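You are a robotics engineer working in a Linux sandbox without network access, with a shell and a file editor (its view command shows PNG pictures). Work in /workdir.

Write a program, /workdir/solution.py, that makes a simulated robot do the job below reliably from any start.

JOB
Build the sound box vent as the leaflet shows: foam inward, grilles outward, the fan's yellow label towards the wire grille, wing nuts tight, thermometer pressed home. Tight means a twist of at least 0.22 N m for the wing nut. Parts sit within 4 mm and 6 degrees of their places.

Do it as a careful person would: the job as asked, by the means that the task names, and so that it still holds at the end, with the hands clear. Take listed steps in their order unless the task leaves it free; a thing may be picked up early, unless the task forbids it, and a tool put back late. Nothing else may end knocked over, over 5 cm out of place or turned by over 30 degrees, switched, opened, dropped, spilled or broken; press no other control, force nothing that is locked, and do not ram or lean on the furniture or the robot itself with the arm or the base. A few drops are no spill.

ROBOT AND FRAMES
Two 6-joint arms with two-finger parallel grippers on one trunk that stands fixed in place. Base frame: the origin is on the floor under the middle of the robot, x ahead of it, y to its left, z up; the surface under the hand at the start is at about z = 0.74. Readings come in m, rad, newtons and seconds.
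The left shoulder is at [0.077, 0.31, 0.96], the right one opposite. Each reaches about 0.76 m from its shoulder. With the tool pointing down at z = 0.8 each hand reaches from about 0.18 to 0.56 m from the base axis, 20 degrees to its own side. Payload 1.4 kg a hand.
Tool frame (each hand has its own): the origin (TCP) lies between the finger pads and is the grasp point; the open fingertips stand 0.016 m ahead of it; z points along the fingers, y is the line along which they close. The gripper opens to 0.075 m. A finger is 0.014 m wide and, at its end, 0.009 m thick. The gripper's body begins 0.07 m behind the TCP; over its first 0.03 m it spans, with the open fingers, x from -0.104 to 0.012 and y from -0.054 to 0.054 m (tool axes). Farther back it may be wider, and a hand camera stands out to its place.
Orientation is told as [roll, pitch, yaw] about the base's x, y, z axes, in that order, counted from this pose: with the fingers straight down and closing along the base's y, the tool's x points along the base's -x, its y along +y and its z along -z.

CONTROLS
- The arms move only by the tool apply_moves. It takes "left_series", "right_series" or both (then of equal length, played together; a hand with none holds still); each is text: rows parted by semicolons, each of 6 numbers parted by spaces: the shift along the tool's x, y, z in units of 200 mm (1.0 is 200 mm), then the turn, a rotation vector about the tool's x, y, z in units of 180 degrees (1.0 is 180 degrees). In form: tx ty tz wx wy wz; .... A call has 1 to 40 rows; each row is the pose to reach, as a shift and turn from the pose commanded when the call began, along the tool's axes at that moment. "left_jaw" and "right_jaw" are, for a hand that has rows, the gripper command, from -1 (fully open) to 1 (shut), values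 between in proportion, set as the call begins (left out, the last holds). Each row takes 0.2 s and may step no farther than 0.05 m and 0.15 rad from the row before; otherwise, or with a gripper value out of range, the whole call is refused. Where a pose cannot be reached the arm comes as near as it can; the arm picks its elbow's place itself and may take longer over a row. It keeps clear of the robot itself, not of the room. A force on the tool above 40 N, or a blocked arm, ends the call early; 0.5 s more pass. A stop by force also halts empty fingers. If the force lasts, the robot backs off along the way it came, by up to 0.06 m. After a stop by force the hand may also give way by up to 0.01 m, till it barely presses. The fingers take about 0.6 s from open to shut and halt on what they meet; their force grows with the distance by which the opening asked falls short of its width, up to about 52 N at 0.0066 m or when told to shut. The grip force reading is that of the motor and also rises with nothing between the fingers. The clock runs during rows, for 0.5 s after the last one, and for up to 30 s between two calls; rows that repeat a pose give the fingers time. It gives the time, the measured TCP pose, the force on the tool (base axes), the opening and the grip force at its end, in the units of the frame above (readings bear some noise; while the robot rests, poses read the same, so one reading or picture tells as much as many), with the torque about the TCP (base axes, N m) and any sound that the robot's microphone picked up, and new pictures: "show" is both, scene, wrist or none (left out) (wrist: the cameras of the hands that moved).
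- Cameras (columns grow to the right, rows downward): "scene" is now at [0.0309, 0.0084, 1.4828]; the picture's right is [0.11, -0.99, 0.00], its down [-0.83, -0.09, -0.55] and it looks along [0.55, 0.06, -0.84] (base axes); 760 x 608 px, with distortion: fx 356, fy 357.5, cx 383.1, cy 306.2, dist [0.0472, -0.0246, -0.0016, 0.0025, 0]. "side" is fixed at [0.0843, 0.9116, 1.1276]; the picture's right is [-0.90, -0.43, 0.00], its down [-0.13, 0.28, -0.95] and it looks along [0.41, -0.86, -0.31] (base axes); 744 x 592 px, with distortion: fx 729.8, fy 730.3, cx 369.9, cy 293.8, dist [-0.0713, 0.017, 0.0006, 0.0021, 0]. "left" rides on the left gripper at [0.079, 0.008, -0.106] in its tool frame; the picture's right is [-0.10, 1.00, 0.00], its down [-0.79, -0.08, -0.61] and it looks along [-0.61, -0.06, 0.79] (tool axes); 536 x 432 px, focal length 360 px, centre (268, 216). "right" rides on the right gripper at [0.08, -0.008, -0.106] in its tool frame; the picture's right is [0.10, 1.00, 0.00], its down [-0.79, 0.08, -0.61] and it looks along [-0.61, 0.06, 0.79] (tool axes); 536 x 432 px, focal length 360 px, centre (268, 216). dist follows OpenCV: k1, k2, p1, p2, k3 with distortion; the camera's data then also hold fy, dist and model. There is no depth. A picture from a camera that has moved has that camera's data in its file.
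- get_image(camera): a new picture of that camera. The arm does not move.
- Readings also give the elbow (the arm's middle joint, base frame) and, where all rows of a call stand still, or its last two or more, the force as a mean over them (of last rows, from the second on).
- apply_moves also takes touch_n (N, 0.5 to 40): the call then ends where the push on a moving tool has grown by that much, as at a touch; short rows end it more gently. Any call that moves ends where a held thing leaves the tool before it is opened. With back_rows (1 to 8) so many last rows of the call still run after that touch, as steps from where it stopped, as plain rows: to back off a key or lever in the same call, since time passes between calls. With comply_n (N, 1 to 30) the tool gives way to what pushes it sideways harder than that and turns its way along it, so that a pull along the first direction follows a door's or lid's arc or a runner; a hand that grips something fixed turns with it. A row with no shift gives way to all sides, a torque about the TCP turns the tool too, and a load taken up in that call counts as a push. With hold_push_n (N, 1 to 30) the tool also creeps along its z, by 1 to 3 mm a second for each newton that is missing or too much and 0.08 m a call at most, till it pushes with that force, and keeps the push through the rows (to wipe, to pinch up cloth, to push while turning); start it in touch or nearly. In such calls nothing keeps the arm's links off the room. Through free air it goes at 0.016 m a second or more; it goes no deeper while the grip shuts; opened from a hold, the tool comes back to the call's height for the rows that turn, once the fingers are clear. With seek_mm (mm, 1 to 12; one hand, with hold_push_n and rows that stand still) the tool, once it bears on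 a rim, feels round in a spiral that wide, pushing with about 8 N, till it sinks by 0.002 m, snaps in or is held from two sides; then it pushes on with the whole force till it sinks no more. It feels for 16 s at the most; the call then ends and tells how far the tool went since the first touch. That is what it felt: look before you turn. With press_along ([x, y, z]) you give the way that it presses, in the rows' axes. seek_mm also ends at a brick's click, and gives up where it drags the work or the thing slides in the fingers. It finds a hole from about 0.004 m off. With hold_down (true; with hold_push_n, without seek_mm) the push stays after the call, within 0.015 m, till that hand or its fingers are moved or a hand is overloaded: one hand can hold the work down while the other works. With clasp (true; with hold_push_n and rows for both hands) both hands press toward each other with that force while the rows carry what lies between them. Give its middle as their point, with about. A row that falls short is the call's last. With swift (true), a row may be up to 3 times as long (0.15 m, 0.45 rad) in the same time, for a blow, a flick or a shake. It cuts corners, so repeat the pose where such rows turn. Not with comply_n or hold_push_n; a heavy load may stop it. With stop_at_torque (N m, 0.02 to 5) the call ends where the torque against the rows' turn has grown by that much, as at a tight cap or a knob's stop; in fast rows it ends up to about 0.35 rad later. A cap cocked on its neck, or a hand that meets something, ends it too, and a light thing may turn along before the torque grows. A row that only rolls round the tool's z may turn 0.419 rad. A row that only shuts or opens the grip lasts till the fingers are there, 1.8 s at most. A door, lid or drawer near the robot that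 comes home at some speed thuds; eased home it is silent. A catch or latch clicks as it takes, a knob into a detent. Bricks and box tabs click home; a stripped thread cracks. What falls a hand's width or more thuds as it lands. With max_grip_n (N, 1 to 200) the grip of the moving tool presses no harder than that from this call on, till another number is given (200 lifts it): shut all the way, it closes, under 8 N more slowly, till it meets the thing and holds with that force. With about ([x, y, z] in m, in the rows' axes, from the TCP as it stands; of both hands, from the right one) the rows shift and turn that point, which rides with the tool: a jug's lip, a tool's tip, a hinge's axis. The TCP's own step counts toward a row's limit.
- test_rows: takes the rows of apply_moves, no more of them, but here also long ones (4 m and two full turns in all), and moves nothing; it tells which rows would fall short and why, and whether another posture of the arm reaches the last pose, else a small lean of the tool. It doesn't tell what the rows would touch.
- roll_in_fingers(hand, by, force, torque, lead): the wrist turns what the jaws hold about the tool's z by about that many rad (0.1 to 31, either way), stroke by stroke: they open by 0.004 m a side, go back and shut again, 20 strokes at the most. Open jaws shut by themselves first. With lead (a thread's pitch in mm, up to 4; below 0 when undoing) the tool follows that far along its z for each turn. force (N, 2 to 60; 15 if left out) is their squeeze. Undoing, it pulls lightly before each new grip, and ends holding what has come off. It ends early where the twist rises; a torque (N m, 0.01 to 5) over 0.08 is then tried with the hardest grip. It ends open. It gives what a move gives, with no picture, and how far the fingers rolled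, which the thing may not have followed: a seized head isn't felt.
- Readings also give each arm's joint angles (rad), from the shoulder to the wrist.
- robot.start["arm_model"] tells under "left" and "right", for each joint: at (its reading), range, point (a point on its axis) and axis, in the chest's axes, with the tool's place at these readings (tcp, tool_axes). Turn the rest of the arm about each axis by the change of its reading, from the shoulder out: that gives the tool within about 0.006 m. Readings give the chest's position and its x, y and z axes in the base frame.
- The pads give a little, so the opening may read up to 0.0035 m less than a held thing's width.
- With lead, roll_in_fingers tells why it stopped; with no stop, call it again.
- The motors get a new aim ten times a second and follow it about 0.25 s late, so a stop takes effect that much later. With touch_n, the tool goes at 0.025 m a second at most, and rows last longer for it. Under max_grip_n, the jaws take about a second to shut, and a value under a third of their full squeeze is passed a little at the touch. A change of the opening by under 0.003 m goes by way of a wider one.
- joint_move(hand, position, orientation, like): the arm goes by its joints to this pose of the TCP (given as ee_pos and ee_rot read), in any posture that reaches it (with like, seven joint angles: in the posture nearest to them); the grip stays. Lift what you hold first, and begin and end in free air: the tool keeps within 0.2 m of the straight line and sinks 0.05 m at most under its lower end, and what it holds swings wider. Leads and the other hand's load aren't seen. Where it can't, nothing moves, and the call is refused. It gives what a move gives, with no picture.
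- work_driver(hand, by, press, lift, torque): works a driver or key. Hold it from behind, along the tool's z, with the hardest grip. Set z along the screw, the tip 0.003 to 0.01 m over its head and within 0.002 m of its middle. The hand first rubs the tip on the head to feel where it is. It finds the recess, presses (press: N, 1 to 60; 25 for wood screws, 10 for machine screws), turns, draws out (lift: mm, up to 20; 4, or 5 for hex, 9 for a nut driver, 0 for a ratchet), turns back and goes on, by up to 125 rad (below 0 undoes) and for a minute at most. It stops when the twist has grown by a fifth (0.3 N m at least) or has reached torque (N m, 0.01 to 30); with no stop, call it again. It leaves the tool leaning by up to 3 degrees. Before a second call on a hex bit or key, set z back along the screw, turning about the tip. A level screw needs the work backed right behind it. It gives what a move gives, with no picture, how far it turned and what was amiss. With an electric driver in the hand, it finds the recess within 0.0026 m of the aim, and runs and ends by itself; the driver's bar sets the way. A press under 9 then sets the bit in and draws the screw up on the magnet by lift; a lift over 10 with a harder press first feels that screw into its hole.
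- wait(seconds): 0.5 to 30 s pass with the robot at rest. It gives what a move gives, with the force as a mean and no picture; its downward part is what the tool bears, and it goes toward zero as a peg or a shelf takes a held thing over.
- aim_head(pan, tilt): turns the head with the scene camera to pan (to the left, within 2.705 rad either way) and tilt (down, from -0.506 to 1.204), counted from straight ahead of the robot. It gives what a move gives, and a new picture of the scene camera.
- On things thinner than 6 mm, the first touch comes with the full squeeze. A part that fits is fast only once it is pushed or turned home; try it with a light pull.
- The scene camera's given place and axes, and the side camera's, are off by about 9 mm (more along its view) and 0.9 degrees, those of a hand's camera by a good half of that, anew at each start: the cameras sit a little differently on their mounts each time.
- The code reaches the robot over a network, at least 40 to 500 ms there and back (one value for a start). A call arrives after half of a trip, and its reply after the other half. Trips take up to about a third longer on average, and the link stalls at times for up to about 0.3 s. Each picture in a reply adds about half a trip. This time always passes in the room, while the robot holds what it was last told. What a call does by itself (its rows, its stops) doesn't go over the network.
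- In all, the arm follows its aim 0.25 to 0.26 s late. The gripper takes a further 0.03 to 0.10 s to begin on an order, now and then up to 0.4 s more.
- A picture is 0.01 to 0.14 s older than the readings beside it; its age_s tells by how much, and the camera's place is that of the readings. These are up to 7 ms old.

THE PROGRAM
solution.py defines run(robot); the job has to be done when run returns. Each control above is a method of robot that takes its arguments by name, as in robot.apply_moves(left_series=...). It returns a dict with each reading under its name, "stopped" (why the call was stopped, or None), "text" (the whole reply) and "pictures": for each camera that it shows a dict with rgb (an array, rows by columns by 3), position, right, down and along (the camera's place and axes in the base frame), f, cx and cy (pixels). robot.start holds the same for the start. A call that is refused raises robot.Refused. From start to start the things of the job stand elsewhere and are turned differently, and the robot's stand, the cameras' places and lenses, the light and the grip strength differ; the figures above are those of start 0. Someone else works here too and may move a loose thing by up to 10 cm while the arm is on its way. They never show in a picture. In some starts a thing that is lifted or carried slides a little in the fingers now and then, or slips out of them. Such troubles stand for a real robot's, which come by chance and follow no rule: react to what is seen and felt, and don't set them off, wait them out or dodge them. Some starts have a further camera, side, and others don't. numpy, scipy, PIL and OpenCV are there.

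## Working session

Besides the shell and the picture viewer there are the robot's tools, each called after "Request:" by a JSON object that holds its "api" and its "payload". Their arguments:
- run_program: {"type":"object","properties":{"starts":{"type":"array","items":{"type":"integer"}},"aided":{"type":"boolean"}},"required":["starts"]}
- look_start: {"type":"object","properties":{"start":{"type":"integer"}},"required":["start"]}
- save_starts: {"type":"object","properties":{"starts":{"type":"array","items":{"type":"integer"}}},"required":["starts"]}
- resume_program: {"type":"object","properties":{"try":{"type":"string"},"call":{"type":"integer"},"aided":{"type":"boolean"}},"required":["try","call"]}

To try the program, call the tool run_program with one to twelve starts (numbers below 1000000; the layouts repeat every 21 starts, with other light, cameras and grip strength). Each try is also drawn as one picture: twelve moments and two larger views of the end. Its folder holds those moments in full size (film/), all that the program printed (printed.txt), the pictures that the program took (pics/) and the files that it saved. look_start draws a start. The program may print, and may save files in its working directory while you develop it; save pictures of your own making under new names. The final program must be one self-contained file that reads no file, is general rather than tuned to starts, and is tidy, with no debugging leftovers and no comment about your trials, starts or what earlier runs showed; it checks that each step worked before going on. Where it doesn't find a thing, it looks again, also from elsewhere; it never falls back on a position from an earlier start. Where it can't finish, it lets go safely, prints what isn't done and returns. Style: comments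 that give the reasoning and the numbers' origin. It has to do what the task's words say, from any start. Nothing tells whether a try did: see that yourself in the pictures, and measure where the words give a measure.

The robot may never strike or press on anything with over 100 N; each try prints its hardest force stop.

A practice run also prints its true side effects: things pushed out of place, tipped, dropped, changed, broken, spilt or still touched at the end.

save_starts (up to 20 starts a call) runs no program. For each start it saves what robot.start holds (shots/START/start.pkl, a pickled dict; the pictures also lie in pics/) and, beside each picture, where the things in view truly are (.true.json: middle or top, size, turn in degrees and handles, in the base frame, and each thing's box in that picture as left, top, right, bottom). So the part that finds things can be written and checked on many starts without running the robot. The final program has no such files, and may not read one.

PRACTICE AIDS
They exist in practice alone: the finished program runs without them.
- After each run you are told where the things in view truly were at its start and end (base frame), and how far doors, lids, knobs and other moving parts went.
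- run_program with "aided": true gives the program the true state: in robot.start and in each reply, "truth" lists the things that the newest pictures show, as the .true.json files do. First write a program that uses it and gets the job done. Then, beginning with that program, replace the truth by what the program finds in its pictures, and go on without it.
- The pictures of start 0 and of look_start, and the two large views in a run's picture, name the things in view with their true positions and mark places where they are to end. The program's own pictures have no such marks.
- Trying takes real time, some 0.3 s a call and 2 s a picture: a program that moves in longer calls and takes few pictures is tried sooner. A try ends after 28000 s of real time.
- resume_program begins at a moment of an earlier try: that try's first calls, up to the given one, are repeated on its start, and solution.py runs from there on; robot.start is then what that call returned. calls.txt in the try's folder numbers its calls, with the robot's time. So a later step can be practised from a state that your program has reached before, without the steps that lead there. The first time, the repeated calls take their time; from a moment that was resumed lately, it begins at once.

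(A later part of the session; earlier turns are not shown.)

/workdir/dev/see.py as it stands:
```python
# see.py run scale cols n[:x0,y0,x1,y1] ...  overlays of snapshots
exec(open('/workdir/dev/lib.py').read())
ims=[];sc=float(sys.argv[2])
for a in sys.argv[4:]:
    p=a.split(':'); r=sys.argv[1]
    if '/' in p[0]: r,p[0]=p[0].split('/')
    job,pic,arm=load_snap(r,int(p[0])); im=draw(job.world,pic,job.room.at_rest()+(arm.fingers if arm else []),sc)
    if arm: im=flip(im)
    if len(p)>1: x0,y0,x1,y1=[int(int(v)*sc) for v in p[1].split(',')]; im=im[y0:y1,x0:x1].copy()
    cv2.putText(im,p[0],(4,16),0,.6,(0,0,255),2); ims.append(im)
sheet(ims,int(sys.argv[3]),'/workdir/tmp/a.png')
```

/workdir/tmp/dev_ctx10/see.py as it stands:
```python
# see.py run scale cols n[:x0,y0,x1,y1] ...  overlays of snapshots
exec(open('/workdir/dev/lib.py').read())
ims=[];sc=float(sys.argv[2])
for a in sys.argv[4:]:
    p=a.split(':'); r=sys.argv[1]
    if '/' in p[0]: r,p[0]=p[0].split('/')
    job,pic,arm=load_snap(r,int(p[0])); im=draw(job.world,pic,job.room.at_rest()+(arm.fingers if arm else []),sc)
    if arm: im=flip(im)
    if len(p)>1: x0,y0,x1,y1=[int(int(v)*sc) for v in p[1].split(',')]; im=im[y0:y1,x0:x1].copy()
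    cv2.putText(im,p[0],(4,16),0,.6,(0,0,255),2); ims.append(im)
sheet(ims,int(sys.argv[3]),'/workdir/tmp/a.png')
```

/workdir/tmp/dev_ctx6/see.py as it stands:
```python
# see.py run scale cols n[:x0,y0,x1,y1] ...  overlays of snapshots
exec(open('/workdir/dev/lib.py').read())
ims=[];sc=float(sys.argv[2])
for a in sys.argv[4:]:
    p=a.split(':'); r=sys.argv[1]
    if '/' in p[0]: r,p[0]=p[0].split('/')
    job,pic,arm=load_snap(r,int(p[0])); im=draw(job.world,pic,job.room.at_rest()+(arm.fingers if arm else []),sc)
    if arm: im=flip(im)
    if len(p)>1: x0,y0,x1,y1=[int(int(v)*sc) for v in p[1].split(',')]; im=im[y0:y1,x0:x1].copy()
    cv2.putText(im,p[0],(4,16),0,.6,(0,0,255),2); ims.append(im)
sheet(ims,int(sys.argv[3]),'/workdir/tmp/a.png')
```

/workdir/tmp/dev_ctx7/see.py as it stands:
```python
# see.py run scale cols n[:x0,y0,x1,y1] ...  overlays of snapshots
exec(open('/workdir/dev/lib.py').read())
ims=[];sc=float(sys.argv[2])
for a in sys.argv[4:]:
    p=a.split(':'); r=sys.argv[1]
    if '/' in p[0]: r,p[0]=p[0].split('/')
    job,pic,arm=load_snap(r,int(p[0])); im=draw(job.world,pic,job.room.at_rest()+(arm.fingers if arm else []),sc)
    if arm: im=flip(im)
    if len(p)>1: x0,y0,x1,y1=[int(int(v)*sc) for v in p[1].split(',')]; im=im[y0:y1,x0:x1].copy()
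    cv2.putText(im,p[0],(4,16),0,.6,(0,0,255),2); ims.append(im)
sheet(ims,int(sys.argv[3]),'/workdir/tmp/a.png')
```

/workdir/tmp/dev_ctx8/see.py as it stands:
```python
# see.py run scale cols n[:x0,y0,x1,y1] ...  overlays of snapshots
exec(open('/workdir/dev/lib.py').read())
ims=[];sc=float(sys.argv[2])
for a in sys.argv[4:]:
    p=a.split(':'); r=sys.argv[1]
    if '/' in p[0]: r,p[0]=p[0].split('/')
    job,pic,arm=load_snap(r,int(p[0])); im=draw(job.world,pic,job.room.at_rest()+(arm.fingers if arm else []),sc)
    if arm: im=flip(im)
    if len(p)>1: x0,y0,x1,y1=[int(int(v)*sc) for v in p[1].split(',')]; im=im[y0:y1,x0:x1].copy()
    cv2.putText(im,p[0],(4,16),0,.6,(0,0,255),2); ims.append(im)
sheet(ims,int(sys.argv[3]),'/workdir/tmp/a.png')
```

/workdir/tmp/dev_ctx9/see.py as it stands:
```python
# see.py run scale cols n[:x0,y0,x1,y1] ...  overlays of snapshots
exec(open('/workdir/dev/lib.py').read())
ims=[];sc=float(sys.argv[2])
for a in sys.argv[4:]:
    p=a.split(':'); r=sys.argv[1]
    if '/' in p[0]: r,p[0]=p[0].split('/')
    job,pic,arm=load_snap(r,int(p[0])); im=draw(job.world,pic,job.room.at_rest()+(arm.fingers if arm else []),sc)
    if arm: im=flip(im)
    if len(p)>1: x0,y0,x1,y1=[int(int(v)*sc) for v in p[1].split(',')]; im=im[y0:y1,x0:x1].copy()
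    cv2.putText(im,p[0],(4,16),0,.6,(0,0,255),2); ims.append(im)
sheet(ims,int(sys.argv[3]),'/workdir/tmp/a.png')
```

```bash
cd /workdir; cat dev/k7.py; cat dev/xlog.py
```

```text
PITCH = 0.001
# The job asks for 0.22 N m; the reading holds up to 0.1 N m of the wrist's own friction, and some noise.
# A buffer that is turned along adds about as much again.
TIGHT, BUFFER_DRAG = 0.4, 0.1
# A nut slides 7.5 mm on to its stud before the thread takes, and meets its buffer a little over 12 half turns later.
NUT_START, FREE_HALF_TURNS = STUD_TOP - 7.5, 11


class Winder:
    """A hand that turns one nut clockwise by its hub, in half turns, since the wings repeat so and the wrist has little more."""

    def __init__(self, arm, seat):
        ways = grips("nut").pose
        self.arm, self.nut, self.seat, self.half_turns, self.angle = arm, arm.held, seat, 0, 0.0
        self.grip = Grip(ways[np.abs(ways - inv(self.nut.pose) @ arm.pose).sum((1, 2)).argmin()], 0.014, 0)

    def note(self, sigma):
        """Tell the belief how far down its stud the nut has come, and how it is turned."""
        sunk = (self.half_turns + self.angle / math.pi) * PITCH / 2
        self.nut.put(self.seat.parent, self.seat.T @ flat_pose(0, 0, -sunk, -self.angle), sigma)

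    def begin(self):
        """Start from where the hand has the nut. The way is reckoned in the readings' frame, so that their errors drop out."""
        arm = self.arm
        self.axis = inv(arm.pose) @ pose(self.nut.pose[:3, 3])
        self.start = fk(arm.name, arm.q) @ self.axis @ flat_pose(0, 0, self.half_turns * PITCH / 2, self.angle)
        self.note(SEATED)
        # How far above its first grip the hand is to close, and how far it sags below its aim.
        arm.held, self.higher, self.sag = None, 0.0, 0.0

    def turn_to(self, angle, step, pause=0, **options):
        """After a pause of so many rows, turn the hand in rows of that step, as deep as the thread leads.
        Returns the torque at rest, or None if the turn was stopped."""
        arm, angles = self.arm, np.linspace(self.angle, angle, 1 + max(1, math.ceil(abs(angle - self.angle) / step - 1e-6)))[1:]
        level = self.higher - (self.half_turns + 0.5) * PITCH / 2
        tools = self.start @ flat_pose(0, 0, level + self.sag, -angles) @ inv(self.axis)
        reply = arm.follow([arm.q] * pause + list(ik(arm.name, tools)[0]), learn=False, swift=step > 0.15, **options)
        at = inv(self.start) @ fk(arm.name, arm.q) @ self.axis
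        reached = (1 - yaw_of(at)) % (2 * math.pi) - 1
        say("   twist", self.half_turns, angle / DEG, reached / DEG, reply["t"], gap(tools[-1], fk(arm.name, arm.q))[:3] * 1e3, (at[2, 3] - level) * 1e3, self.higher * 1e3, arm.force, np.array(reply[arm.name + "_wrist_torque"]) * 100, arm.width * 1e3)
        self.angle = reached if reply["stopped"] else angle
        if arm.jaw:
            self.sag = np.clip(self.sag + 0.7 * (level - at[2, 3]), -0.003, 0.005)
        elif not 0.008 < arm.width < 0.023:
            raise Trouble("the fingers have lost the nut")
        return None if reply["stopped"] else reply[arm.name + "_wrist_torque"][2]

    def advance(self, by, step, **options):
        """Turn the nut on; after each half turn the open fingers go back round the wings first."""
        if self.angle > math.pi - 0.01:
            # Fingers that stand wider than the hub have caught the buffer, and turn the nut only by its wings.
            self.higher = np.clip(self.higher + 0.0012 * (self.arm.width > 0.017) - 0.0012 * (self.arm.width < 0.011), -0.0024, 0.0024)
            self.turn_to(0, 0.35, 2, jaw=0.056)
            self.half_turns += 1
            options.update(pause=3, jaw=0)
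        return self.turn_to(min(self.angle + by, math.pi), step, **options)

    def run_down(self):
        while self.half_turns + self.angle / math.pi < FREE_HALF_TURNS - 0.01:
            # A stop may come of a mere jolt; the torque at rest tells.
            if self.advance(math.pi, 0.29, stop_at_torque=0.3) is None and (self.advance(2 * DEG, 0.07) or 0) > 0.2:
                return

    def tighten(self):
        # A stop comes 0.3 s late and the wrist gives 0.18 N m a degree, so the hand turns slowly; since the
        # torque reads true only at rest, it goes on in small steps from the first sign of resistance.
        fine, limit = 1, self.half_turns + 14
        while self.half_turns < limit:
            torque = self.advance(2 * DEG, 0.07) if fine else self.advance(60 * DEG, 0.03, stop_at_torque=0.2)
            if fine and torque is not None and torque > TIGHT + BUFFER_DRAG * (self.arm.width > 0.017):
                say("   tight", self.half_turns, self.angle / DEG, torque)
                return
            fine = 8 if torque is None or torque > 0.2 else max(fine - 1, 0)
        raise Trouble("the nut does not get tight")


class Job(Hands):
    def survey(self):
        for name, arm in self.arms.items():
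            raised = up(max(0, 0.97 - arm.pose[2, 3])) @ arm.pose
            arm.follow([ik(name, raised)[0], ik(name, park_pose(name))[0]], jaw=OPENING)
        self.rig.call("aim_head", pan=0.0, tilt=0.95)
        self.room.survey(self.rig.picture("scene"))
        self.floor, self.lid, self.seated, self.winders = self.room.things["floor"][0], self.room.things["lid"][0], {}, []

    def calibrate(self):
        for name in ("right", "left"):
            arm = self.arms[name]
            for point, far in ((self.floor.pose[:3, 3], 0.34), (self.room.things["tray" if name == "right" else "rack"][0].pose[:3, 3], 0.3)):
                self.view(arm, point, far)
                self.glance(arm)
        self.room.place_table()

    def draw_near(self):
        """The lid can come no nearer than the floor lets it, and a hand can turn a nut only within 0.5 m of its arm's root."""
        def price(T):
            studs = carry(T, np.insert(np.array(STUDS) * MM, 2, 0, axis=1))
            far = np.min([np.linalg.norm((studs - arm_root(hand))[..., :2], axis=-1) for hand in SIDE], 0).max(-1)
            return 40 * T[:, 0, 3] + 120 * np.maximum(far - 0.465, 0) + 5 * np.abs(T[:, 0, 0]) + 10 * np.abs(T[:, 1, 3] - y)

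        for attempt in range(4):
            with contextlib.suppress(Trouble):
                if attempt:
                    self.locate(self.floor)
                x, y = self.floor.pose[:2, 3]
                if x + 0.16 * abs(self.floor.pose[0, 0]) > 0.39:
                    self.drag(self.floor, np.arange(min(x, 0.36), x + 0.001, 0.005), y + np.arange(-5, 6) * 0.01, np.arange(81, 100, 3) * DEG, price)
                return
            self.recover()
        self.locate(self.floor)

    def seats(self, kind, k, both=False):
        x, y, yaw = SEATS[kind][k]
        return [Seat(self.floor, place(x, y, yaw + a), TAB * MM, -0.0065 * (kind == "wall")) for a in ((0, 180) if both else (0,))]

    def panel(self, thing, seats):
        self.bring(thing, seats)
        self.seated[thing] = seats

    def inner(self, kind, k):
        """Of several alike, the nearest goes first, which clears the way to the farther ones."""
        waiting = [thing for thing in self.room.things[kind] if thing not in self.seated]
        thing = min(waiting, key=lambda thing: (thing.parent is None, middle(thing)[0]))
        self.panel(thing, self.seats(kind, k, kind in ("baffle", "filter")))

    def inspect(self):
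        """A panel that was nudged may stay leaning in its slot, by 12 degrees. Look at each, and seat such a one anew."""
        waiting = list(self.seated)
        for look in range(6):
            if not waiting:
                return
            point = np.mean([middle(thing) for thing in waiting[:None if look < 2 else 1]], 0)
            arm = self.arms["left" if (point[1] > 0) == (look % 2 == 0) else "right"]
            self.view(arm, point, 0.3, variety=0.1 * look)
            picture = self.glance(arm)
            for thing in list(waiting):
                saved, seat, shares = self.world.save(), thing.pose, []
                for sigma in (SEATED, spread(1, 2, 7, 2)):
                    self.world.restore(saved)
                    thing.loosen(sigma)
                    shares.append(fit(self.world, picture, [thing], tries=100))
                say("   inspect", thing.name, shares, gap(seat, thing.pose)[:3] * 1e3, gap(seat, thing.pose)[3:] / DEG)
                if shares[1] > max(shares[0] + 0.15, 0.45) and not sits(thing, seat, spread(3.5, 3, 4.5, 5)):
                    self.bring(thing, self.seated[thing])
                    break
                self.world.restore(saved)
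                if shares[0] > 0.4:
                    waiting.remove(thing)

    def wall(self, k):
        self.inspect()
        near = min(self.seats("wall", 0) + self.seats("wall", 1), key=lambda seat: seat.pose[0, 3] * (1 - 2 * k))
        self.panel(self.room.things["wall"][k], [near])

    def close_lid(self):
        self.inspect()
        seat = Seat(self.floor, place(0, 0, 0, TALL), (STUD_TOP - TALL) * MM)
        raked = True
        for attempt in range(8):
            with contextlib.suppress(Trouble):
                if not self.lid.sure:
                    self.locate(self.lid)
                # At full stretch a hand aims badly, so the lid is first drawn near, and a strained grip is taken only in the end.
                arm, grip, _ = Planner(self.room, self.lid).leg([seat], self.rests(self.lid)) or [None] * 3
                say("   elbow", arm and arm.solve(skewed(self.lid, self.lid.pose @ grip.pose, grip.skew))[0][2] / DEG)
                if arm and arm.solve(skewed(self.lid, self.lid.pose @ grip.pose, grip.skew))[0][2] > (42 - 3 * attempt) * DEG:
                    break
                (x, y), self.lid.sure, raked = self.lid.pose[:2, 3], False, not raked
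                if raked or not self.drag(self.lid, np.arange(0.48, x - 0.01, 0.005), y + np.arange(-4, 5) * 0.01, [yaw_of(self.floor.pose)],
                                          lambda T: 40 * T[:, 0, 3] - 10 * np.abs(T[:, 1, 3]), 6):
                    raked = True
                    self.rake(self.lid)
            self.recover()
        self.bring(self.lid, [seat])

    def studs(self, kind, height, twist=0.0):
        """Seats on each stud that waits for such a part, with the part's foot that high above the floor."""
        def bears(part, at):
            return any(thing.parent is self.floor and np.allclose(thing.T[:2, 3] / MM, at, atol=20) for thing in self.room.things[part])

        return [Seat(self.floor, place(*at, yaw, height), (STUD_TOP - height) * MM, twist=twist)
                for at in STUDS if not bears(kind, at) and (kind == "buffer" or bears("buffer", at))
                for yaw in range(0, 360, 20 if twist else 360)]

    def buffer(self, k):
        self.bring(self.room.things["buffer"][k], self.studs("buffer", TALL + LID))

    def nut(self, k):
        """The studs stand outside the walls, so one tight nut alone would lever the lid up: all four go on loosely first."""
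        self.bring(self.room.things["nut"][k], self.studs("nut", NUT_START, -math.pi), self.start_nut)

    def start_nut(self, arm, seat):
        self.lower(arm, seat)
        winder = Winder(arm, seat)
        self.wind(winder, winder.run_down)
        self.winders.append(winder)

    def tighten(self, k):
        self.wind(self.winders[k], self.winders[k].tighten)

    def wind(self, winder, work):
        """Take a nut on its stud, work on it, let go and see that it is there. After trouble, look at it and begin anew."""
        arm, nut = winder.arm, winder.nut
        for attempt in range(4):
            try:
                if attempt:
                    self.recover()
                    self.view(arm, middle(nut), 0.18, variety=0.1)
                    self.read_wings(winder)
                if not arm.held:
                    self.take(arm, nut, winder.grip)
                winder.begin()
                work()
                arm.relax()
                arm.set_jaw(0.056)
                arm.lift(0.035)
                self.floor.loosen(spread(2, 0, 0, 1), True)
                return self.read_wings(winder)
            except Trouble as trouble:
                say("  TROUBLE", trouble, self.rig.robot.n)
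                if attempt == 3:
                    raise

    def read_wings(self, winder):
        """See that a nut is on its stud, and how it is turned."""
        nut, done = winder.nut, winder.half_turns * math.pi + winder.angle
        winder.note(SEATED)
        picture, T = self.glance(winder.arm, nut), nut.pose
        merit = hunt(self.world, picture, nut, T @ flat_pose(0, 0, 0, np.arange(-15, 15) * 6 * DEG), spread(1, 2, 0.5, 4))
        say("   wings", merit, *self.world.note, gap(T, nut.pose)[:3] * 1e3, gap(T, nut.pose)[3:] / DEG)
        snap(self, picture, nut)  # DEV
        there = merit > 0.4 and sits(nut, T, spread(4, 8, 15, 1))
        if there:
            # A half turn that is all but done counts as done, so that the next grip has the whole range before it.
            turns, angle = divmod(done - wrap(yaw_of(inv(T) @ nut.pose), math.pi) + 0.15, math.pi)
            winder.half_turns, winder.angle = int(turns), angle - 0.15
        winder.note(SEATED)
        tell(self, nut)  # DEV
        tell(self, self.lid)  # DEV
        if not there:
            raise Trouble("the nut does not show on its stud")

    def thermometer(self):
        """Stand its stem in the lid's hole, as deep as the grip allows, and push it home with the fingertips."""
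        thing, home = self.room.things["thermometer"][0], place(*PROBE_HOLE, 0, LID)
        self.bring(thing, [Seat(self.lid, place(*PROBE_HOLE, yaw, LID + out), (30 - out) * MM, cost=out / 10)
                           for out in (8, 18) for yaw in range(0, 360, 30)])
        thing.loosen(spread(0, 5, 0, 0))
        tips = self.lid.pose @ home @ up(0.0098) @ np.array([tip_pinch(heading(a), tilt) for a in range(0, 360, 20) for tilt in (0, 12, 24)])
        for push in (0.015, 0.028, 0.04):
            options = [(strain(np.minimum(*arm.solve(up(np.array([[-push], [0.04]])) @ tips)[1])) - 3 * tips[:, 2, 2] * -1, arm) for arm in self.arms.values()]
            cost, arm = min(options, key=lambda option: option[0].min())
            grip = inv(self.lid.pose) @ tips[cost.argmin()]
            arm.jaw = 0.002
            self.travel(arm, up(0.04) @ self.lid.pose @ grip)
            self.glance(arm, thing)
            arm.home_in(up(0.025) @ self.lid.pose @ grip, 0.002, tries=2)
            arm.glide(up(-push) @ self.lid.pose @ grip, step=0.005, learn=False)
            say("   pushed", gap(self.lid.pose @ grip, arm.pose)[:3] * 1e3, arm.force)
            arm.relax()
            arm.lift(0.04)
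            thing.put(self.lid, home, spread(0.5, 4, 1, 0))
            self.view(arm, middle(thing), 0.2, [1, 0, -0.7])
            self.sight(arm, thing)
            say("   lies", thing.T[:3, 3] * 1e3)
            if thing.T[2, 3] - home[2, 3] < 0.0025:
                return
        raise Trouble("the thermometer does not go home")

    def steps(self):
        """The leaflet's steps in their order, as (what it brings about, what to call)."""
        def each(name, step, order):
            return [(f"{name} {n + 1} of {len(order)}", functools.partial(step, k)) for n, k in enumerate(order)]

        return [("parts found", self.survey), ("cameras matched", self.calibrate), ("floor set ready", self.draw_near),
                *each("baffle", functools.partial(self.inner, "baffle"), (2, 1, 0)),
                *[(kind, functools.partial(self.inner, kind, 0)) for kind in ("fan", "filter", "louvre", "grille")],
                *each("side wall", self.wall, (0, 1)), ("lid", self.close_lid), *each("buffer", self.buffer, range(4)),
                *each("wing nut started", self.nut, range(4)), *each("wing nut tight", self.tighten, (3, 2, 1, 0)),
                ("thermometer", self.thermometer)]


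def run(robot):
    job = Job(robot)
    steps = job.steps()
    try:
        while steps:
            steps[0][1]()
            steps.pop(0)
        print("The vent is built.")
    except (Trouble, robot.Refused) as trouble:
        print(f"Stopped: {trouble}. Not done: {', '.join(name for name, _ in steps)}.")
    finally:
        job.give_up()


# ---- development only ----
import pickle, time, traceback, io, zlib, types, os
np.set_printoptions(suppress=True, linewidth=250, precision=2)
def _f(x):
    if isinstance(x, (float, np.floating)): return '%.4g' % x if abs(x) < .1 else '%.2f' % x
    if isinstance(x, np.ndarray): return '[' + ' '.join('%.1f' % v for v in x.ravel()) + ']'
    if isinstance(x, (tuple, list)): return '(' + ' '.join(map(_f, x)) + ')'
    return str(x)
def say(*a):
    with open('out.txt', 'a') as f: print(*map(_f, a), file=f)
class Logged:
    def __init__(s, robot, n=0):
        s.r = robot; s.start = robot.start; s.Refused = robot.Refused; s.n = n; s.cap = 1e9; s.truth = {}; s.log = []; s.note(robot.start)
    def note(s, o):
        s.t = o.get('t', getattr(s, '__dict__').get('t', 0))
        if 'truth' in o and o.get('pictures'): s.truth = o['truth']
    def __getattr__(s, name):
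        def f(**k):
            if s.t > s.cap: raise RuntimeError('step takes too long')
            s.n += 1; o = getattr(s.r, name)(**k); s.note(o)
            s.log.append((s.n, name, k, {a: b for a, b in o.items() if a != 'pictures'}))
            if o.get('pictures'): s.pic = o['pictures']
            for key in o:
                if 'reach' in key or 'sound' in key or 'heard' in key or key == 'stopped' and o[key]: say('   !!', s.n, key, str(o[key])[:150])
            return o
        return f
_known = lambda: {**{'shape ' + k: v for k, v in SHAPES.items()}, **{k: v for k, v in globals().items() if isinstance(v, type) and v.__module__ == Rig.__module__}}
def dumps(job):
    ids = {id(v): k for k, v in _known().items()}; ids[id(job.rig.robot)] = 'robot'
    class P(pickle.Pickler):
        def persistent_id(s, o): return ids.get(id(o))
    b = io.BytesIO(); P(b).dump(job); return zlib.compress(b.getvalue(), 1)
def loads(b, robot=None):
    known = _known(); known['robot'] = robot or 'robot'
    class U(pickle.Unpickler):
        def persistent_load(s, k): return known[k]
    return U(io.BytesIO(zlib.decompress(b))).load()
def snap(job, picture, thing=None):
    R = job.rig.robot; cam = [k for k, a in job.arms.items() if a.camera is picture.camera] or ['scene']
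    open('snap_%03d.pkl' % R.n, 'wb').write(pickle.dumps((cam[0], {k: cv2.imencode('.png', v)[1] if k == 'rgb' else v for k, v in R.pic[cam[0]].items()}, dumps(job))))
    say('      @%d' % R.n) if thing is None else None
NAMES = dict(floor='vent floor', lid='vent lid', baffle='foam baffle', fan='cooling fan', filter='blue dust filter', louvre='louvre panel', grille='wire grille panel', wall='side wall', buffer='rubber buffer', nut='wing nut', thermometer='thermometer')
def tell(job, thing):
    tr = [t for t in job.rig.robot.truth if NAMES[thing.name] in t['name']]
    if tr:
        c = carry(thing.pose, thing.shape.centre); t = min(tr, key=lambda t: np.linalg.norm(t['centre'] - c))
        say('   truth', thing.name, np.array(t['centre']) * 1e3, t['yaw'], t['tilt'], 'belief off', (c - t['centre']) * 1e3)
STEP_CAP = 420
def wanted(job, k):
    if MODE == 'full': return True
    if k in (3, 4, 5):
        bs = [b for b in job.room.things['baffle'] if b not in job.seated]
        if any(b.pose[2, 2] < .5 or middle(b)[0] > .74 for b in bs): return True
    if k == 6 and job.room.things['fan'][0].pose[2, 2] < .5: return True
    return k in MODE
def run(robot):
    fails = 0
    R = Logged(robot); job = Job(R)
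    try:
        S = job.steps()
        for k in (range(len(S)) if MODE == 'full' else sorted(range(len(S)), key=lambda k: MODE.index(k) if k in MODE and k > 12 else k - 100)):
            step = S[k][1]
            if k and not wanted(job, k): continue
            say('== step', k, getattr(step, 'args', ''), 'call', R.n, 'cpu', time.process_time(), 't', R.t)
            R.cap = min(R.t + (STEP_CAP if MODE == "full" else 270), 2900)
            try: step()
            except Exception as e:
                say('FAILED', k, traceback.format_exc()[-700:]); fails += 1
                if fails >= 3 or MODE != "full" or k in (0, 1, 2, 10, 11, 12): break
                R.cap = R.t + 100; job.give_up()
        R.cap = 1e9; job.give_up()
        say('== end call', R.n, 't', R.t)
    except Exception:
        say(traceback.format_exc())
    finally:
        pickle.dump(R.log, open('log.pkl', 'wb'))
```

```bash
cd /workdir; ls runs | tail -8; grep -v "^      @" runs/030_start220/out.txt | cut -c1-210 | head -90
```

```text
027_start159
028_start174
028_start180
029_start199
029_start201
030_start216
030_start220
031_start220
== step 0  call 0 cpu 1.21 t 0
   find rack False 2.06 (0.42 46351.04 21992.05) (2.35 2.36 0.24 0.53 1.31 0.82) 2304 [498.4 406.0 749.0] [0.0 0.0 1.0] -0.05725
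   find leaflet False 2.37 (0.82 15393.26 20564.09) (2.31 1.06 0.97 0.78 0.75 -0.02 1.26 2.33 2.34 1.25 2.33 2.34 2.37 1.49) 7392 [833.9 106.2 875.5] [0.4 0.0 0.9] 0.88
   find tray False 3.03 (0.76 24254.87 11422.93) (3.33 2.58 0.66 1.67 0.82 1.74 1.60 2.59 1.73) 45456 [475.7 -211.5 758.9] [-0.0 0.0 1.0] 10.74
   find floor False 3.68 (0.87 27297.32 11885.39) (3.98 3.31 1.63 1.43 1.14 0.98 3.32) 35760 [395.1 113.9 806.6] [-0.0 0.0 1.0] -91.90
   find lid False 3.61 (0.84 16637.94 7177.99) (3.91 3.84 2.41 2.50 2.10 1.99 3.85) 24720 [646.6 125.6 754.4] [-0.0 0.0 1.0] -89.92
   find fan False 2.37 (0.68 1230.46 931.09) (2.67 2.13 -0.29 -0.08 -0.34 0.81 2.13) 11666 [537.5 -158.9 816.7] [0.0 0.0 1.0] -170.11
   find baffle False 2.74 (0.67 2321.07 1204.46) (3.04 2.73 2.46 2.00 2.51 1.57 1.90 2.95) 16590 [415.9 576.3 787.4] [-0.0 0.0 1.0] -15.02
   find baffle True 2.09 (0.76 730.32 1027.39) (2.58 2.57 2.48 2.48 2.49 0.28 1.54 2.59) 11982 [390.2 384.5 796.8] [0.0 0.0 1.0] -179.60
   find baffle False 2.95 (0.77 757.79 414.77) (3.25 3.17 2.61 2.36 0.40 1.17 2.19 3.15) 9894 [767.3 359.3 787.8] [0.0 -0.0 1.0] -160.51
   find thermometer False 2.27 (0.54 294.00 171.23) (1.66 1.83 2.27 1.94 1.86 1.89) 66480 [664.0 -173.5 762.0] [0.7 -0.7 -0.3] 42.81
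== step 1  call 4 cpu 43.02 t 5.50
   glance right 0.55 0.84 [-11.5 0.9 0.8] [-0.8 -1.0 -4.6]
   glance right 0.58 0.80 [1.5 0.9 -0.9] [0.0 -0.6 -0.0]
   glance left 0.55 0.86 [6.2 9.2 0.3] [5.8 -1.3 -0.4]
   glance left 0.52 0.77 [20.2 -5.5 6.9] [-1.1 -2.1 -0.7]
== step 2  call 13 cpu 48.87 t 67.20
  plan drag [399.5 114.5] 0.008 60 ([360.0 114.5 -90.0])
  plan floor ((left [0.0 -74.0 9.0] [0.0 0.0 -1.0] table360,114,-90)) 16.98 2 0
   loosened after 0.15 0.75
   glance left 0.54 0.75 [-14.6 -15.1 4.9] [-1.1 -0.2 -0.6]
   confirm floor 1 0.75 76172.89 0.96 [-0.0 -0.0 0.0] [-0.1 -0.0 -0.0]
   width 0.0223 0.0221 grip off [0.3 -0.2 -0.1] [0.2 0.2 0.3]
   glance left 0.62 0.84 [-11.7 -0.3 -0.6] [-1.1 0.4 -0.7]
   confirm floor 1 0.85 65067.29 0.92 [-0.0 0.0 0.0] [-0.1 -0.0 -0.0]
   truth floor [371.0 110.0 807.0] -91.00 0 belief off [1.4 4.1 -0.4]
== step 3 (baffle 2) call 26 cpu 52.30 t 91.60
   glance left 0.61 0.81 [-2.8 17.7 -1.8] [1.5 0.2 -0.6]
   find baffle True 1.97 (0.53 11470.44 6947.33) (2.47 2.02 0.65 1.87 1.06 2.40) 5121 [397.5 385.1 796.8] [0.0 0.0 1.0] -179.86
   truth baffle [405.0 382.0 797.0] 0 0 belief off [-7.5 3.1 -0.2]
  plan baffle ((left [0.0 0.0 72.3] [-0.1 -0.0 -1.0] floor386,66,180)) 2.46 2 0
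   glance left 0.54 0.60 [13.0 6.4 -0.3] [-0.5 -1.7 0.2]
   confirm baffle 1 0.97 8301.05 0.97 [-0.5 0.3 -0.0] [-0.1 0.1 0.1]
   width 0.0198 0.021 grip off [-1.1 -0.1 1.0] [0.3 -0.1 0.2]
   lifted 23.88 [0.1 -0.9 -2.3]
   glance left 0.43 0.80 [8.4 -7.1 6.0] [0.5 -0.7 -0.4]
   confirm baffle 1 0.83 13859.84 0.95 [-4.8 0.4 1.7] [0.3 0.9 0.0]
   aim [2.0 -0.3 0.7] [0.3 -0.2 0.1]
   aim [3.5 -0.5 2.2] [0.2 -0.4 -0.3]
   aim [2.7 0.0 3.3] [0.0 -0.4 0.4]
   down 14.47 [0.8 0.1 16.5] [-0.1 -6.9 0.0] [2.6 0.5 8.9]
   down 11.00 [-0.6 2.2 12.9] [1.7 -6.4 -0.3] [-1.6 2.0 5.1]
   down 12.08 [-1.8 1.3 12.6] [1.1 -1.6 -0.0] [1.8 -1.5 6.3]
   down 12.43 [-0.9 0.6 12.4] [1.0 0.1 0.2] [1.9 0.1 12.9]
   glance left 0.42 0.82 [9.9 0.6 5.2] [-0.1 0.1 0.0]
   confirm baffle 1 0.86 13845.08 0.94 [0.2 -0.2 -0.1] [-0.2 -0.9 -0.0]
   aim [-3.6 1.4 1.2] [-0.3 0.5 0.1]
   aim [-1.3 -0.3 -2.7] [-0.1 0.4 -0.2]
   down 6.76 [2.3 -0.7 8.9] [-0.2 -7.3 0.1] [-0.9 0.3 3.6]
   down 1.87 [0.7 0.4 3.9] [1.1 -6.8 -0.3] [-3.6 1.0 1.3]
   down -0.75 [-1.8 -0.1 -0.2] [0.4 -1.6 -0.3] [2.8 -1.4 2.5]
   down -0.86 [-1.6 -0.3 -0.9] [0.5 0.2 0.1] [4.4 -2.2 0.7]
   glance left 0.58 0.82 [4.6 -0.5 -1.4] [-0.0 -0.4 -0.2]
   confirm baffle 1 0.91 8902.81 0.92 [-1.0 -0.1 -0.5] [-0.1 0.2 0.2]
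   lies [-1.0 -0.1 -0.5] [-0.1 0.2 0.2]
   truth baffle [384.0 62.0 795.0] 0 0 belief off [-2.6 1.7 -1.1]
== step 4 (baffle 1) call 63 cpu 62.56 t 172.10
   loosened after 0.01033 0.84
   glance left 0.61 0.84 [-18.1 -0.5 2.4] [0.4 -0.2 -0.6]
   find baffle False 2.50 (0.54 23378.65 11111.08) (2.79 2.77 1.10 1.30 1.26 2.80) 6553 [451.6 576.7 787.7] [0.0 -0.0 1.0] 166.66
   truth baffle [431.0 572.0 788.0] -13.00 0 belief off [20.6 4.7 -0.3]
  plan baffle ((left [0.0 0.0 72.3] [-0.1 -0.0 -1.0] floor353,114,180)) 2.69 2 0
   loosened after 0.21 0.57
   glance left 0.45 0.57 [28.0 12.5 -1.2] [-1.0 -0.6 0.4]
   confirm baffle 1 0.23 7984.92 0.71 [1.8 3.2 0.0] [-0.2 0.1 0.5]
   confirm baffle 4 0.82 9371.99 0.92 [24.2 4.0 1.5] [0.3 -0.5 0.1]
   glance left 0.56 0.56 [4.5 -0.3 -0.5] [-0.1 0.4 -0.2]
   confirm baffle 1 0.88 8772.09 0.94 [-1.5 -0.4 0.7] [-0.3 -0.1 -0.1]
   width 0.02 0.021 grip off [-0.8 -0.1 1.1] [0.1 -0.3 -0.0]
   glance left 0.41 0.75 [3.7 -5.3 1.8] [0.7 -1.2 -0.0]
   confirm baffle 1 0.85 14140.47 0.97 [-1.3 0.0 0.8] [0.0 0.0 0.3]
   aim [0.5 1.2 -2.1] [-0.2 0.2 0.1]
   down 5.03 [-3.6 -0.2 7.2] [0.1 7.2 0.2] [0.0 0.5 1.3]
   down -0.00921 [-4.7 -0.3 0.8] [-0.2 2.5 0.2] [-0.1 1.0 1.8]
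   down 0.13 [-5.5 -0.3 0.5] [0.1 1.0 0.1] [-2.6 0.7 1.7]
   glance left 0.54 0.77 [7.3 -0.7 -1.5] [-0.4 0.1 -0.2]
   confirm baffle 1 0.91 8889.07 0.94 [-0.8 0.1 -0.3] [-0.2 0.2 0.1]
   lies [-0.8 0.1 -0.3] [-0.2 0.2 0.1]
   truth baffle [357.0 112.0 795.0] -1.00 0 belief off [-2.4 1.5 -1.0]
== step 5 (baffle 0) call 86 cpu 72.37 t 221.70
   loosened after 0.35 0.36
   glance left 0.50 0.35 [6.3 7.8 1.6] [-1.5 0.5 0.8]
   find baffle False 2.18 (0.72 5315.19 3406.17) (2.68 2.54 0.05 0.09 1.65 2.66) 5401 [778.5 352.7 786.9] [-0.0 -0.0 1.0] 18.29
   truth baffle [781.0 354.0 788.0] 19.00 0 belief off [-2.5 -1.3 -1.1]
  plan baffle ((left [-25.3 0.0 82.8] [0.9 0.0 -0.4] table370,600,80) (left [0.0 0.0 72.3] [0.1 0.0 -1.0] floor383,164,-1)) 13.48 3 12.00
   loosened after 0.22 0.18
   glance left 0.34 0.22 [0.0 0.0 0.0] [0.0 0.0 0.0]
   confirm baffle 1 0.13 6191.89 0.57 [0.2 -0.4 -0.1] [0.0 -0.0 0.8]
   confirm baffle 4 0.13 6789.64 0.66 [7.5 -7.9 0.2] [-0.0 0.2 3.4]
  TROUBLE the baffle is not where it was 90
```

```bash
cd /workdir; python - <<'E'
import pickle,glob,re,collections
c=collections.Counter()
ex={}
for f in sorted(glob.glob('runs/0[23]*/log.pkl')):
    try: L=pickle.load(open(f,'rb'))
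    except Exception as e: continue
    for n,name,k,o in L:
        if o.get('stopped'):
            key=re.sub(r'[-\d.]+','#',o['stopped'])[:140]
            c[key]+=1; ex[key]=(f,n,o['text'][:420])
for k,v in c.most_common(): print(v,k); print('    ',ex[k][0],ex[k][1],repr(ex[k][2][:300]))
E
cat dev/k0.py | sed -n 60,140p
```

```text
10 stopped in row # (left hand): the torque grew by the amount asked; the commanded pose is now the measured one
     runs/020_start45/log.pkl 569 't: 1476.7\nleft_ee_pos: [0.3108, 0.2484, 0.8788]\nleft_ee_rot: [0.042, -0.235, 0.639]\nleft_wrist_force: [0.6, 1.4, 3.7]\nleft_wrist_torque: [0.0, 0.04, -0.24]\nleft_grip_width: 0.0125\nleft_grasp_force: 55.9\nleft_joint angles: [0.209, 0.01, 0.0, 2.206, 0.798, 1.775, 0.841]\nleft_elbow: [0.0804, 0.2965, 1.'
8 stopped in row # (left hand): the arm was blocked; the commanded pose is now the measured one
     runs/030_start220/log.pkl 128 't: 383.7\nleft_ee_pos: [0.6263, 0.3894, 0.9061]\nleft_ee_rot: [-0.038, -0.597, -0.311]\nleft_wrist_force: [-3.8, -1.2, -1.7]\nleft_wrist_torque: [0.04, -0.05, -0.01]\nleft_grip_width: 0.0748\nleft_grasp_force: 0.0\nleft_joint angles: [-0.216, 0.977, 0.0, 0.737, 0.915, 1.25, -0.454]\nleft_elbow: [0.2937, 0.3'
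5 stopped in row # (left hand): the held thing left the tool; the commanded pose is now the measured one
     runs/030_start216/log.pkl 22 't: 88.8\nleft_ee_pos: [0.3645, 0.0305, 0.7759]\nleft_ee_rot: [0.019, 0.012, -1.578]\nleft_wrist_force: [-0.1, 0.6, 0.3]\nleft_wrist_torque: [0.01, 0.06, 0.03]\nleft_grip_width: 0.0\nleft_grasp_force: 37.7\nleft_joint angles: [0.81, 0.831, 0.0, 1.487, 0.819, 1.593, -0.77]\nleft_elbow: [0.2054, 0.1457, 1.1408'
5 stopped in row # (left hand): it sank and bears again, or is held from two sides; the commanded pose is now the measured one
     runs/020_start45/log.pkl 301 't: 758.0\nleft_ee_pos: [0.3122, 0.2437, 0.8621]\nleft_ee_rot: [0.019, -0.049, 0.101]\nleft_wrist_force: [-0.3, -0.6, 2.0]\nleft_mean force: [-0.41, -0.44, 3.45]\nleft_wrist_torque: [-0.01, -0.07, 0.0]\nleft_grip_width: 0.0203\nleft_grasp_force: 56.4\nleft_joint angles: [0.19, 0.175, 0.0, 2.112, 0.813, 1.602'
2 stopped in row # (right hand): the torque grew by the amount asked; the commanded pose is now the measured one
     runs/030_start216/log.pkl 255 't: 765.2\nleft_ee_pos: [0.2474, 0.4794, 1.0316]\nleft_ee_rot: [0.017, -0.129, 0.508]\nleft_wrist_force: [-0.4, -0.1, -0.9]\nleft_wrist_torque: [0.03, -0.01, -0.02]\nleft_grip_width: 0.0463\nleft_grasp_force: 0.0\nleft_joint angles: [-0.735, 0.016, 0.0, 1.59, 1.407, 1.559, -0.225]\nleft_elbow: [0.0794, 0.317'
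1 stopped in row # (right hand): it sank and bears again, or is held from two sides; the commanded pose is now the measured one
     runs/020_start45/log.pkl 648 't: 1821.7\nleft_ee_pos: [0.2497, 0.479, 1.0215]\nleft_ee_rot: [-0.002, -0.103, 0.495]\nleft_wrist_force: [-0.3, 0.3, -0.8]\nleft_mean force: [0.99, 0.6, 0.5]\nleft_wrist_torque: [0.0, -0.02, -0.01]\nleft_grip_width: 0.0469\nleft_grasp_force: 0.0\nleft_joint angles: [-0.733, 0.042, 0.0, 1.606, 1.396, 1.545, '
1 stopped in row # (right hand): the held thing left the tool; the commanded pose is now the measured one
     runs/026_start159/log.pkl 24 't: 103.8\nleft_ee_pos: [0.2477, 0.479, 1.0215]\nleft_ee_rot: [-0.001, -0.096, 0.495]\nleft_wrist_force: [0.5, 0.3, 0.5]\nleft_wrist_torque: [0.02, 0.03, 0.01]\nleft_grip_width: 0.0751\nleft_grasp_force: 0.2\nleft_joint angles: [-0.738, 0.04, 0.0, 1.607, 1.401, 1.546, -0.241]\nleft_elbow: [0.0795, 0.3212, 1.'
1 stopped in row # (right hand): the force on the tool passed its limit at # N (the readings are from after the stop); the commanded pose is n
     runs/027_start159/log.pkl 37 't: 136.5\nleft_ee_pos: [0.25, 0.4775, 1.0217]\nleft_ee_rot: [0.0, -0.11, 0.503]\nleft_wrist_force: [0.4, -0.5, 0.3]\nleft_wrist_torque: [0.01, 0.04, -0.02]\nleft_grip_width: 0.0751\nleft_grasp_force: 0.0\nleft_joint angles: [-0.73, 0.03, 0.0, 1.614, 1.389, 1.545, -0.227]\nleft_elbow: [0.0842, 0.3187, 1.223]'
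1 stopped in row # (left hand): the arm was blocked (hand on something outside); the commanded pose is now the measured one
     runs/030_start220/log.pkl 106 't: 309.1\nleft_ee_pos: [0.6426, 0.3973, 0.9409]\nleft_ee_rot: [0.083, -0.798, -0.431]\nleft_wrist_force: [-7.5, -2.1, 3.4]\nleft_wrist_torque: [0.25, -0.02, 0.12]\nleft_grip_width: 0.0748\nleft_grasp_force: 0.1\nleft_joint angles: [-0.239, 0.805, 0.0, 1.005, 0.611, 1.183, -0.487]\nleft_elbow: [0.2628, 0.348'
    """Points P (n, 3) moved by the pose or poses T."""
    return np.asarray(P, float) @ np.swapaxes(T[..., :3, :3], -1, -2) + (T[..., None, :3, 3] if np.ndim(P) > 1 else T[..., :3, 3])


def nudge(d):
    """The pose for a shift d[:3] and a rotation vector d[3:]."""
    d = np.asarray(d, float)
    return pose(d[..., :3], Rotation.from_rotvec(d[..., 3:]).as_matrix())


def gap(A, B):
    """Shift and rotation vector that lead from A to B, in A's axes."""
    D = inv(A) @ B
    return np.concatenate([D[..., :3, 3], rotvec(D[..., :3, :3])], -1)


def yaw_of(T):
    return math.atan2(T[1, 0], T[0, 0])


def wrap(a, period=2 * math.pi):
    return (a + period / 2) % period - period / 2


def tool_pose(p, pitch=0.0, yaw=0.0, roll=0.0):
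    return pose(p, turn(2, yaw) @ turn(1, pitch) @ turn(0, roll) @ DOWN)


# Links and joint ranges as robot.start["arm_model"] gives them. The joint vector used here is
# (azimuth, shoulder, elbow, wrist pitch, wrist roll, tool spin), with the same signs for both arms.
UPPER, FORE, FORE_BEND = 0.264, math.hypot(0.245, 0.06), math.atan2(0.06, 0.245)
WRIST, TCP_OFFSET = 0.074, np.array([0.044, 0.0, 0.1663])
JOINT_AXES = [2, 1, 1, 1, 0, 2]
Q_LOW = np.array([-2.5, -1.535, FORE_BEND + 0.05, -1.535, -1.535, -2.059])
Q_HIGH = np.array([2.5, 2.059, 3.054, 1.535, 1.535, 2.059])


def arm_root(hand):
    return np.array([0.06, 0.3 * SIDE[hand], 0.96])


def arm_links(hand, q):
    """Each link's pose on the one before it, and the tool's on the last, for joint vectors q."""
    q = np.asarray(q, float)
    return [pose(arm_root(hand), turn(2, q[..., 0])),
            pose([0.02, 0, 0], turn(1, q[..., 1])),
            pose([0, 0, UPPER], turn(1, q[..., 2] - math.pi / 2 - FORE_BEND)),
            pose([FORE, 0, 0], turn(1, q[..., 3] - math.pi / 2 + FORE_BEND)),
            pose([0, 0, -WRIST], turn(0, q[..., 4])),
            pose([0, 0, 0], turn(2, q[..., 5])),
            pose(DOWN @ TCP_OFFSET, DOWN)]


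def chain(hand, q):
    return list(itertools.accumulate(arm_links(hand, q), np.matmul))


def fk(hand, q):
    return chain(hand, q)[-1]


def ik(hand, T, offsets=0.0):
    """Joint vectors (elbow up, less the offsets) for tool poses T, and the least room to a joint's end (rad)."""
    R = T[..., :3, :3]
    w = T[..., :3, 3] - R @ TCP_OFFSET - arm_root(hand)
    az = np.arctan2(w[..., 1], w[..., 0])
    M = turn(2, -az) @ R @ DOWN
    tilt = np.arctan2(M[..., 0, 2], M[..., 2, 2])
    roll = -np.arcsin(np.clip(M[..., 1, 2], -1, 1))
    spin = np.arctan2(M[..., 1, 0], M[..., 1, 1])
    r = np.hypot(w[..., 0], w[..., 1]) - 0.02 + WRIST * np.sin(tilt)
    h = w[..., 2] + WRIST * np.cos(tilt)
    c = (r * r + h * h - UPPER ** 2 - FORE ** 2) / (2 * UPPER * FORE)
    fold = np.arccos(np.clip(c, -1, 1))
    q2 = np.arctan2(r, h) - np.arctan2(FORE * np.sin(fold), UPPER + FORE * np.cos(fold))
    q3 = fold + FORE_BEND
    q = np.stack([az, q2, q3, tilt - q2 - q3 + math.pi, roll, spin], -1) - offsets
    room = np.minimum(q - Q_LOW, Q_HIGH - q)
    # Near full stretch the elbow's angle says little, so the length to spare counts, at a lever of 0.25 m.
    room[..., 2] = np.minimum((UPPER + FORE - 0.001 - np.hypot(r, h)) / 0.25, Q_HIGH[2] - q3)
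    return q, room.min(-1)
```

```bash
cd /workdir; grep -v "^      @" runs/030_start220/out.txt | cut -c1-200 | tail -n +90 | head -70; python dev/see.py 030_start220 1 2 88 90 2>&1 | tail -2
```

```text
  TROUBLE the baffle is not where it was 90
   glance left 0.49 0.76 [18.8 2.1 -6.9] [0.0 -0.2 0.3]
   find baffle False 2.83 (0.72 7159.21 3862.01) (3.31 3.33 0.90 1.86 2.19 3.32) 8641 [779.8 357.7 787.5] [-0.0 -0.0 1.0] -162.29
   truth baffle [781.0 354.0 788.0] 19.00 0 belief off [-1.2 3.7 -0.5]
  plan baffle ((left [25.0 0.0 84.7] [-0.9 0.0 -0.3] table370,600,180) (left [0.0 0.0 72.3] [-0.1 -0.0 -1.0] floor383,165,179)) 13.10 3 12.00
   loosened after 0.12 0.28
   glance left 0.33 0.12 [0.0 0.0 0.0] [0.0 0.0 0.0]
   confirm baffle 1 0.08462 8231.03 0.38 [-0.8 2.6 0.0] [-0.0 -0.0 0.9]
   confirm baffle 4 0.17 9136.62 0.52 [7.5 10.5 0.2] [0.1 0.0 2.6]
  TROUBLE the baffle is not where it was 95
   find rack False 3.05 (0.72 48025.79 22305.77) (3.55 1.29 0.86 0.80) 2545 [509.2 414.1 749.0] [0.0 0.0 1.0] -0.15
   find tray False 3.18 (0.79 23409.49 10647.71) (3.68 2.96 1.99 2.02 1.92 2.96 2.02) 11953 [483.4 -212.2 759.0] [-0.0 -0.0 1.0] 10.23
   find floor False 3.29 (0.78 28735.80 13279.69) (3.79 2.93 1.60 1.64 2.94) 9937 [368.5 112.3 807.0] [-0.0 0.0 1.0] -90.66
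   find lid False 3.63 (0.85 16619.35 7137.11) (4.13 4.06 2.39 2.45 4.06) 11233 [657.9 123.6 754.0] [-0.0 0.0 1.0] -90.48
   loosened after 0.43 0.73
   glance left 0.53 0.73 [19.0 3.2 -9.9] [-0.6 -0.3 0.1]
   find baffle False 2.76 (0.75 10346.54 6000.00) (3.26 3.21 1.11 1.23 2.02 3.20) 8857 [779.7 358.6 788.0] [0.0 0.0 1.0] 18.13
   truth baffle [781.0 354.0 788.0] 19.00 0 belief off [-1.3 4.6 0.0]
  plan baffle ((left [-17.4 0.0 78.1] [0.9 0.0 -0.3] table370,600,-0) (left [0.0 0.0 72.3] [0.3 0.0 -1.0] floor383,165,-1)) 14.36 3 -24.00
   loosened after 0.11 0.03347
   glance left 0.54 0.11 [0.0 0.0 0.0] [0.0 0.0 0.0]
   confirm baffle 1 0.46 16028.97 0.78 [1.1 -2.8 0.0] [0.0 -0.2 -2.7]
   confirm baffle 4 0.85 15428.30 0.96 [24.7 -15.8 0.6] [-0.0 0.0 1.8]
   !! 103 stopped stopped in row 4 (left hand): the arm was blocked; the commanded pose is now the measured one
  TROUBLE stopped in row 4 (left hand): the arm was blocked; the commanded pose is now the measured one 104
   !! 106 stopped stopped in row 22 (left hand): the arm was blocked (hand on something outside); the commanded pose is now the measured one
   find baffle False 1.42 (0.50 461.48 380.91) (1.71 1.04 0.44 0.34 -0.44 0.11 1.11 1.72) 5504 [754.4 346.7 788.1] [-0.0 -0.0 1.0] -157.16
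   glance left 0.53 0.70 [10.5 6.6 -8.6] [-0.4 -0.4 0.4]
   find baffle False 2.79 (0.77 6411.39 3758.53) (3.01 3.09 3.07 3.06 2.04 3.08) 18317 [786.4 356.0 784.2] [0.0 -0.0 1.0] 18.02
   truth baffle [781.0 354.0 788.0] 19.00 0 belief off [5.4 2.0 -3.8]
  plan baffle ((left [-21.7 0.0 83.7] [0.9 0.0 -0.4] table370,600,-20) (left [0.0 0.0 72.3] [0.0 0.0 -1.0] floor384,165,-1)) 14.53 4 -24.00
   loosened after 0 0
   glance left 0.56 0 [0.0 0.0 0.0] [0.0 0.0 0.0]
   confirm baffle 1 0.76 10894.01 0.98 [11.4 -4.4 -1.1] [0.2 0.3 0.9]
   !! 114 stopped stopped in row 3 (left hand): the arm was blocked; the commanded pose is now the measured one
  TROUBLE stopped in row 3 (left hand): the arm was blocked; the commanded pose is now the measured one 115
   !! 116 stopped stopped in row 5 (left hand): the arm was blocked; the commanded pose is now the measured one
   !! 117 stopped stopped in row 38 (left hand): the arm was blocked; the commanded pose is now the measured one
   loosened after 0.36 0.35
   glance left 0.54 0.36 [8.5 3.3 -2.9] [0.6 0.6 1.0]
   find baffle False 2.36 (0.64 11210.50 6689.48) (2.86 2.80 0.56 1.58 1.59 2.82) 9289 [789.3 355.4 787.2] [0.0 -0.0 1.0] 16.57
   truth baffle [781.0 354.0 788.0] 19.00 0 belief off [8.3 1.4 -0.8]
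  plan baffle ((left [-17.9 0.0 82.9] [1.0 0.0 -0.3] table470,600,-20) (left [0.0 0.0 72.3] [0.4 0.0 -0.9] floor384,166,-1)) 15.00 3 12.00
   loosened after 0.31 0
   glance left 0.41 0.31 [0.0 0.0 0.0] [0.0 0.0 0.0]
   confirm baffle 1 0.20 8267.27 0.18 [5.0 -2.0 0.0] [0.1 0.1 0.4]
   confirm baffle 4 0.52 10464.98 0.77 [-3.4 -9.1 0.1] [0.0 -0.1 5.9]
   loosened after 0 0
   glance left 0.55 0 [0.0 0.0 0.0] [0.0 0.0 0.0]
   confirm baffle 1 0.21 9290.17 0.77 [9.0 1.9 0.1] [0.1 0.1 -2.5]
   confirm baffle 4 0.37 8656.92 0.79 [16.4 2.3 0.0] [0.8 0.4 -3.4]
   !! 125 stopped stopped in row 4 (left hand): the arm was blocked; the commanded pose is now the measured one
  TROUBLE stopped in row 4 (left hand): the arm was blocked; the commanded pose is now the measured one 126
   !! 128 stopped stopped in row 20 (left hand): the arm was blocked; the commanded pose is now the measured one
   find baffle False 1.22 (0.47 374.81 382.42) (1.12 1.52 0.31 -0.35 0.01 0.17 1.08 1.38) 5216 [751.9 344.8 787.8] [0.0 -0.0 1.0] -157.04
   loosened after 0.33 0.57
   glance left 0.56 0.57 [16.4 -5.6 -9.6] [-0.6 -0.4 0.4]
   find baffle False 2.49 (0.68 9151.42 5655.01) (2.79 1.09 1.14 2.68 1.80 2.70) 25037 [781.5 358.4 787.8] [0.0 -0.0 1.0] 18.24
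   truth baffle [782.0 354.0 788.0] 19.00 0 belief off [-0.5 4.4 -0.2]
  plan baffle ((left [-26.2 0.0 81.0] [1.0 0.0 -0.3] table545,-250,-60) (right [0.0 0.0 72.3] [0.4 0.0 -0.9] floor384,166,-1)) 15.95 4 12.00
   loosened after 0.20 0.18
   glance left 0.31 0.20 [0.0 0.0 0.0] [0.0 0.0 0.0]
   confirm baffle 1 0.11 9394.19 0.21 [-0.5 -1.2 -0.2] [0.5 0.2 0.8]
   confirm baffle 4 0.14 9338.66 0.23 [3.0 -7.8 -0.1] [1.8 0.4 -1.4]
  TROUBLE the baffle is not where it was 135
   find rack False 3.03 (0.71 47616.45 22334.82) (3.53 1.30 0.95 1.55) 2545 [510.6 415.2 749.0] [0.0 -0.0 1.0] -0.20
   find tray False 3.19 (0.78 23578.92 10710.68) (3.69 2.96 1.94 2.03 1.91 2.96 2.01) 12001 [484.3 -211.2 759.0] [-0.0 0.0 1.0] 10.17
   find floor False 3.34 (0.78 29777.42 13266.23) (3.84 2.95 1.12 1.06 2.93) 10033 [370.0 113.5 806.5] [0.0 0.0 1.0] -90.74
   find lid False 3.63 (0.85 16613.16 7131.67) (4.13 4.06 2.39 2.44 4.05) 11377 [659.2 124.5 753.8] [-0.0 0.0 1.0] -90.54
   loosened after 0.49 0.65
```

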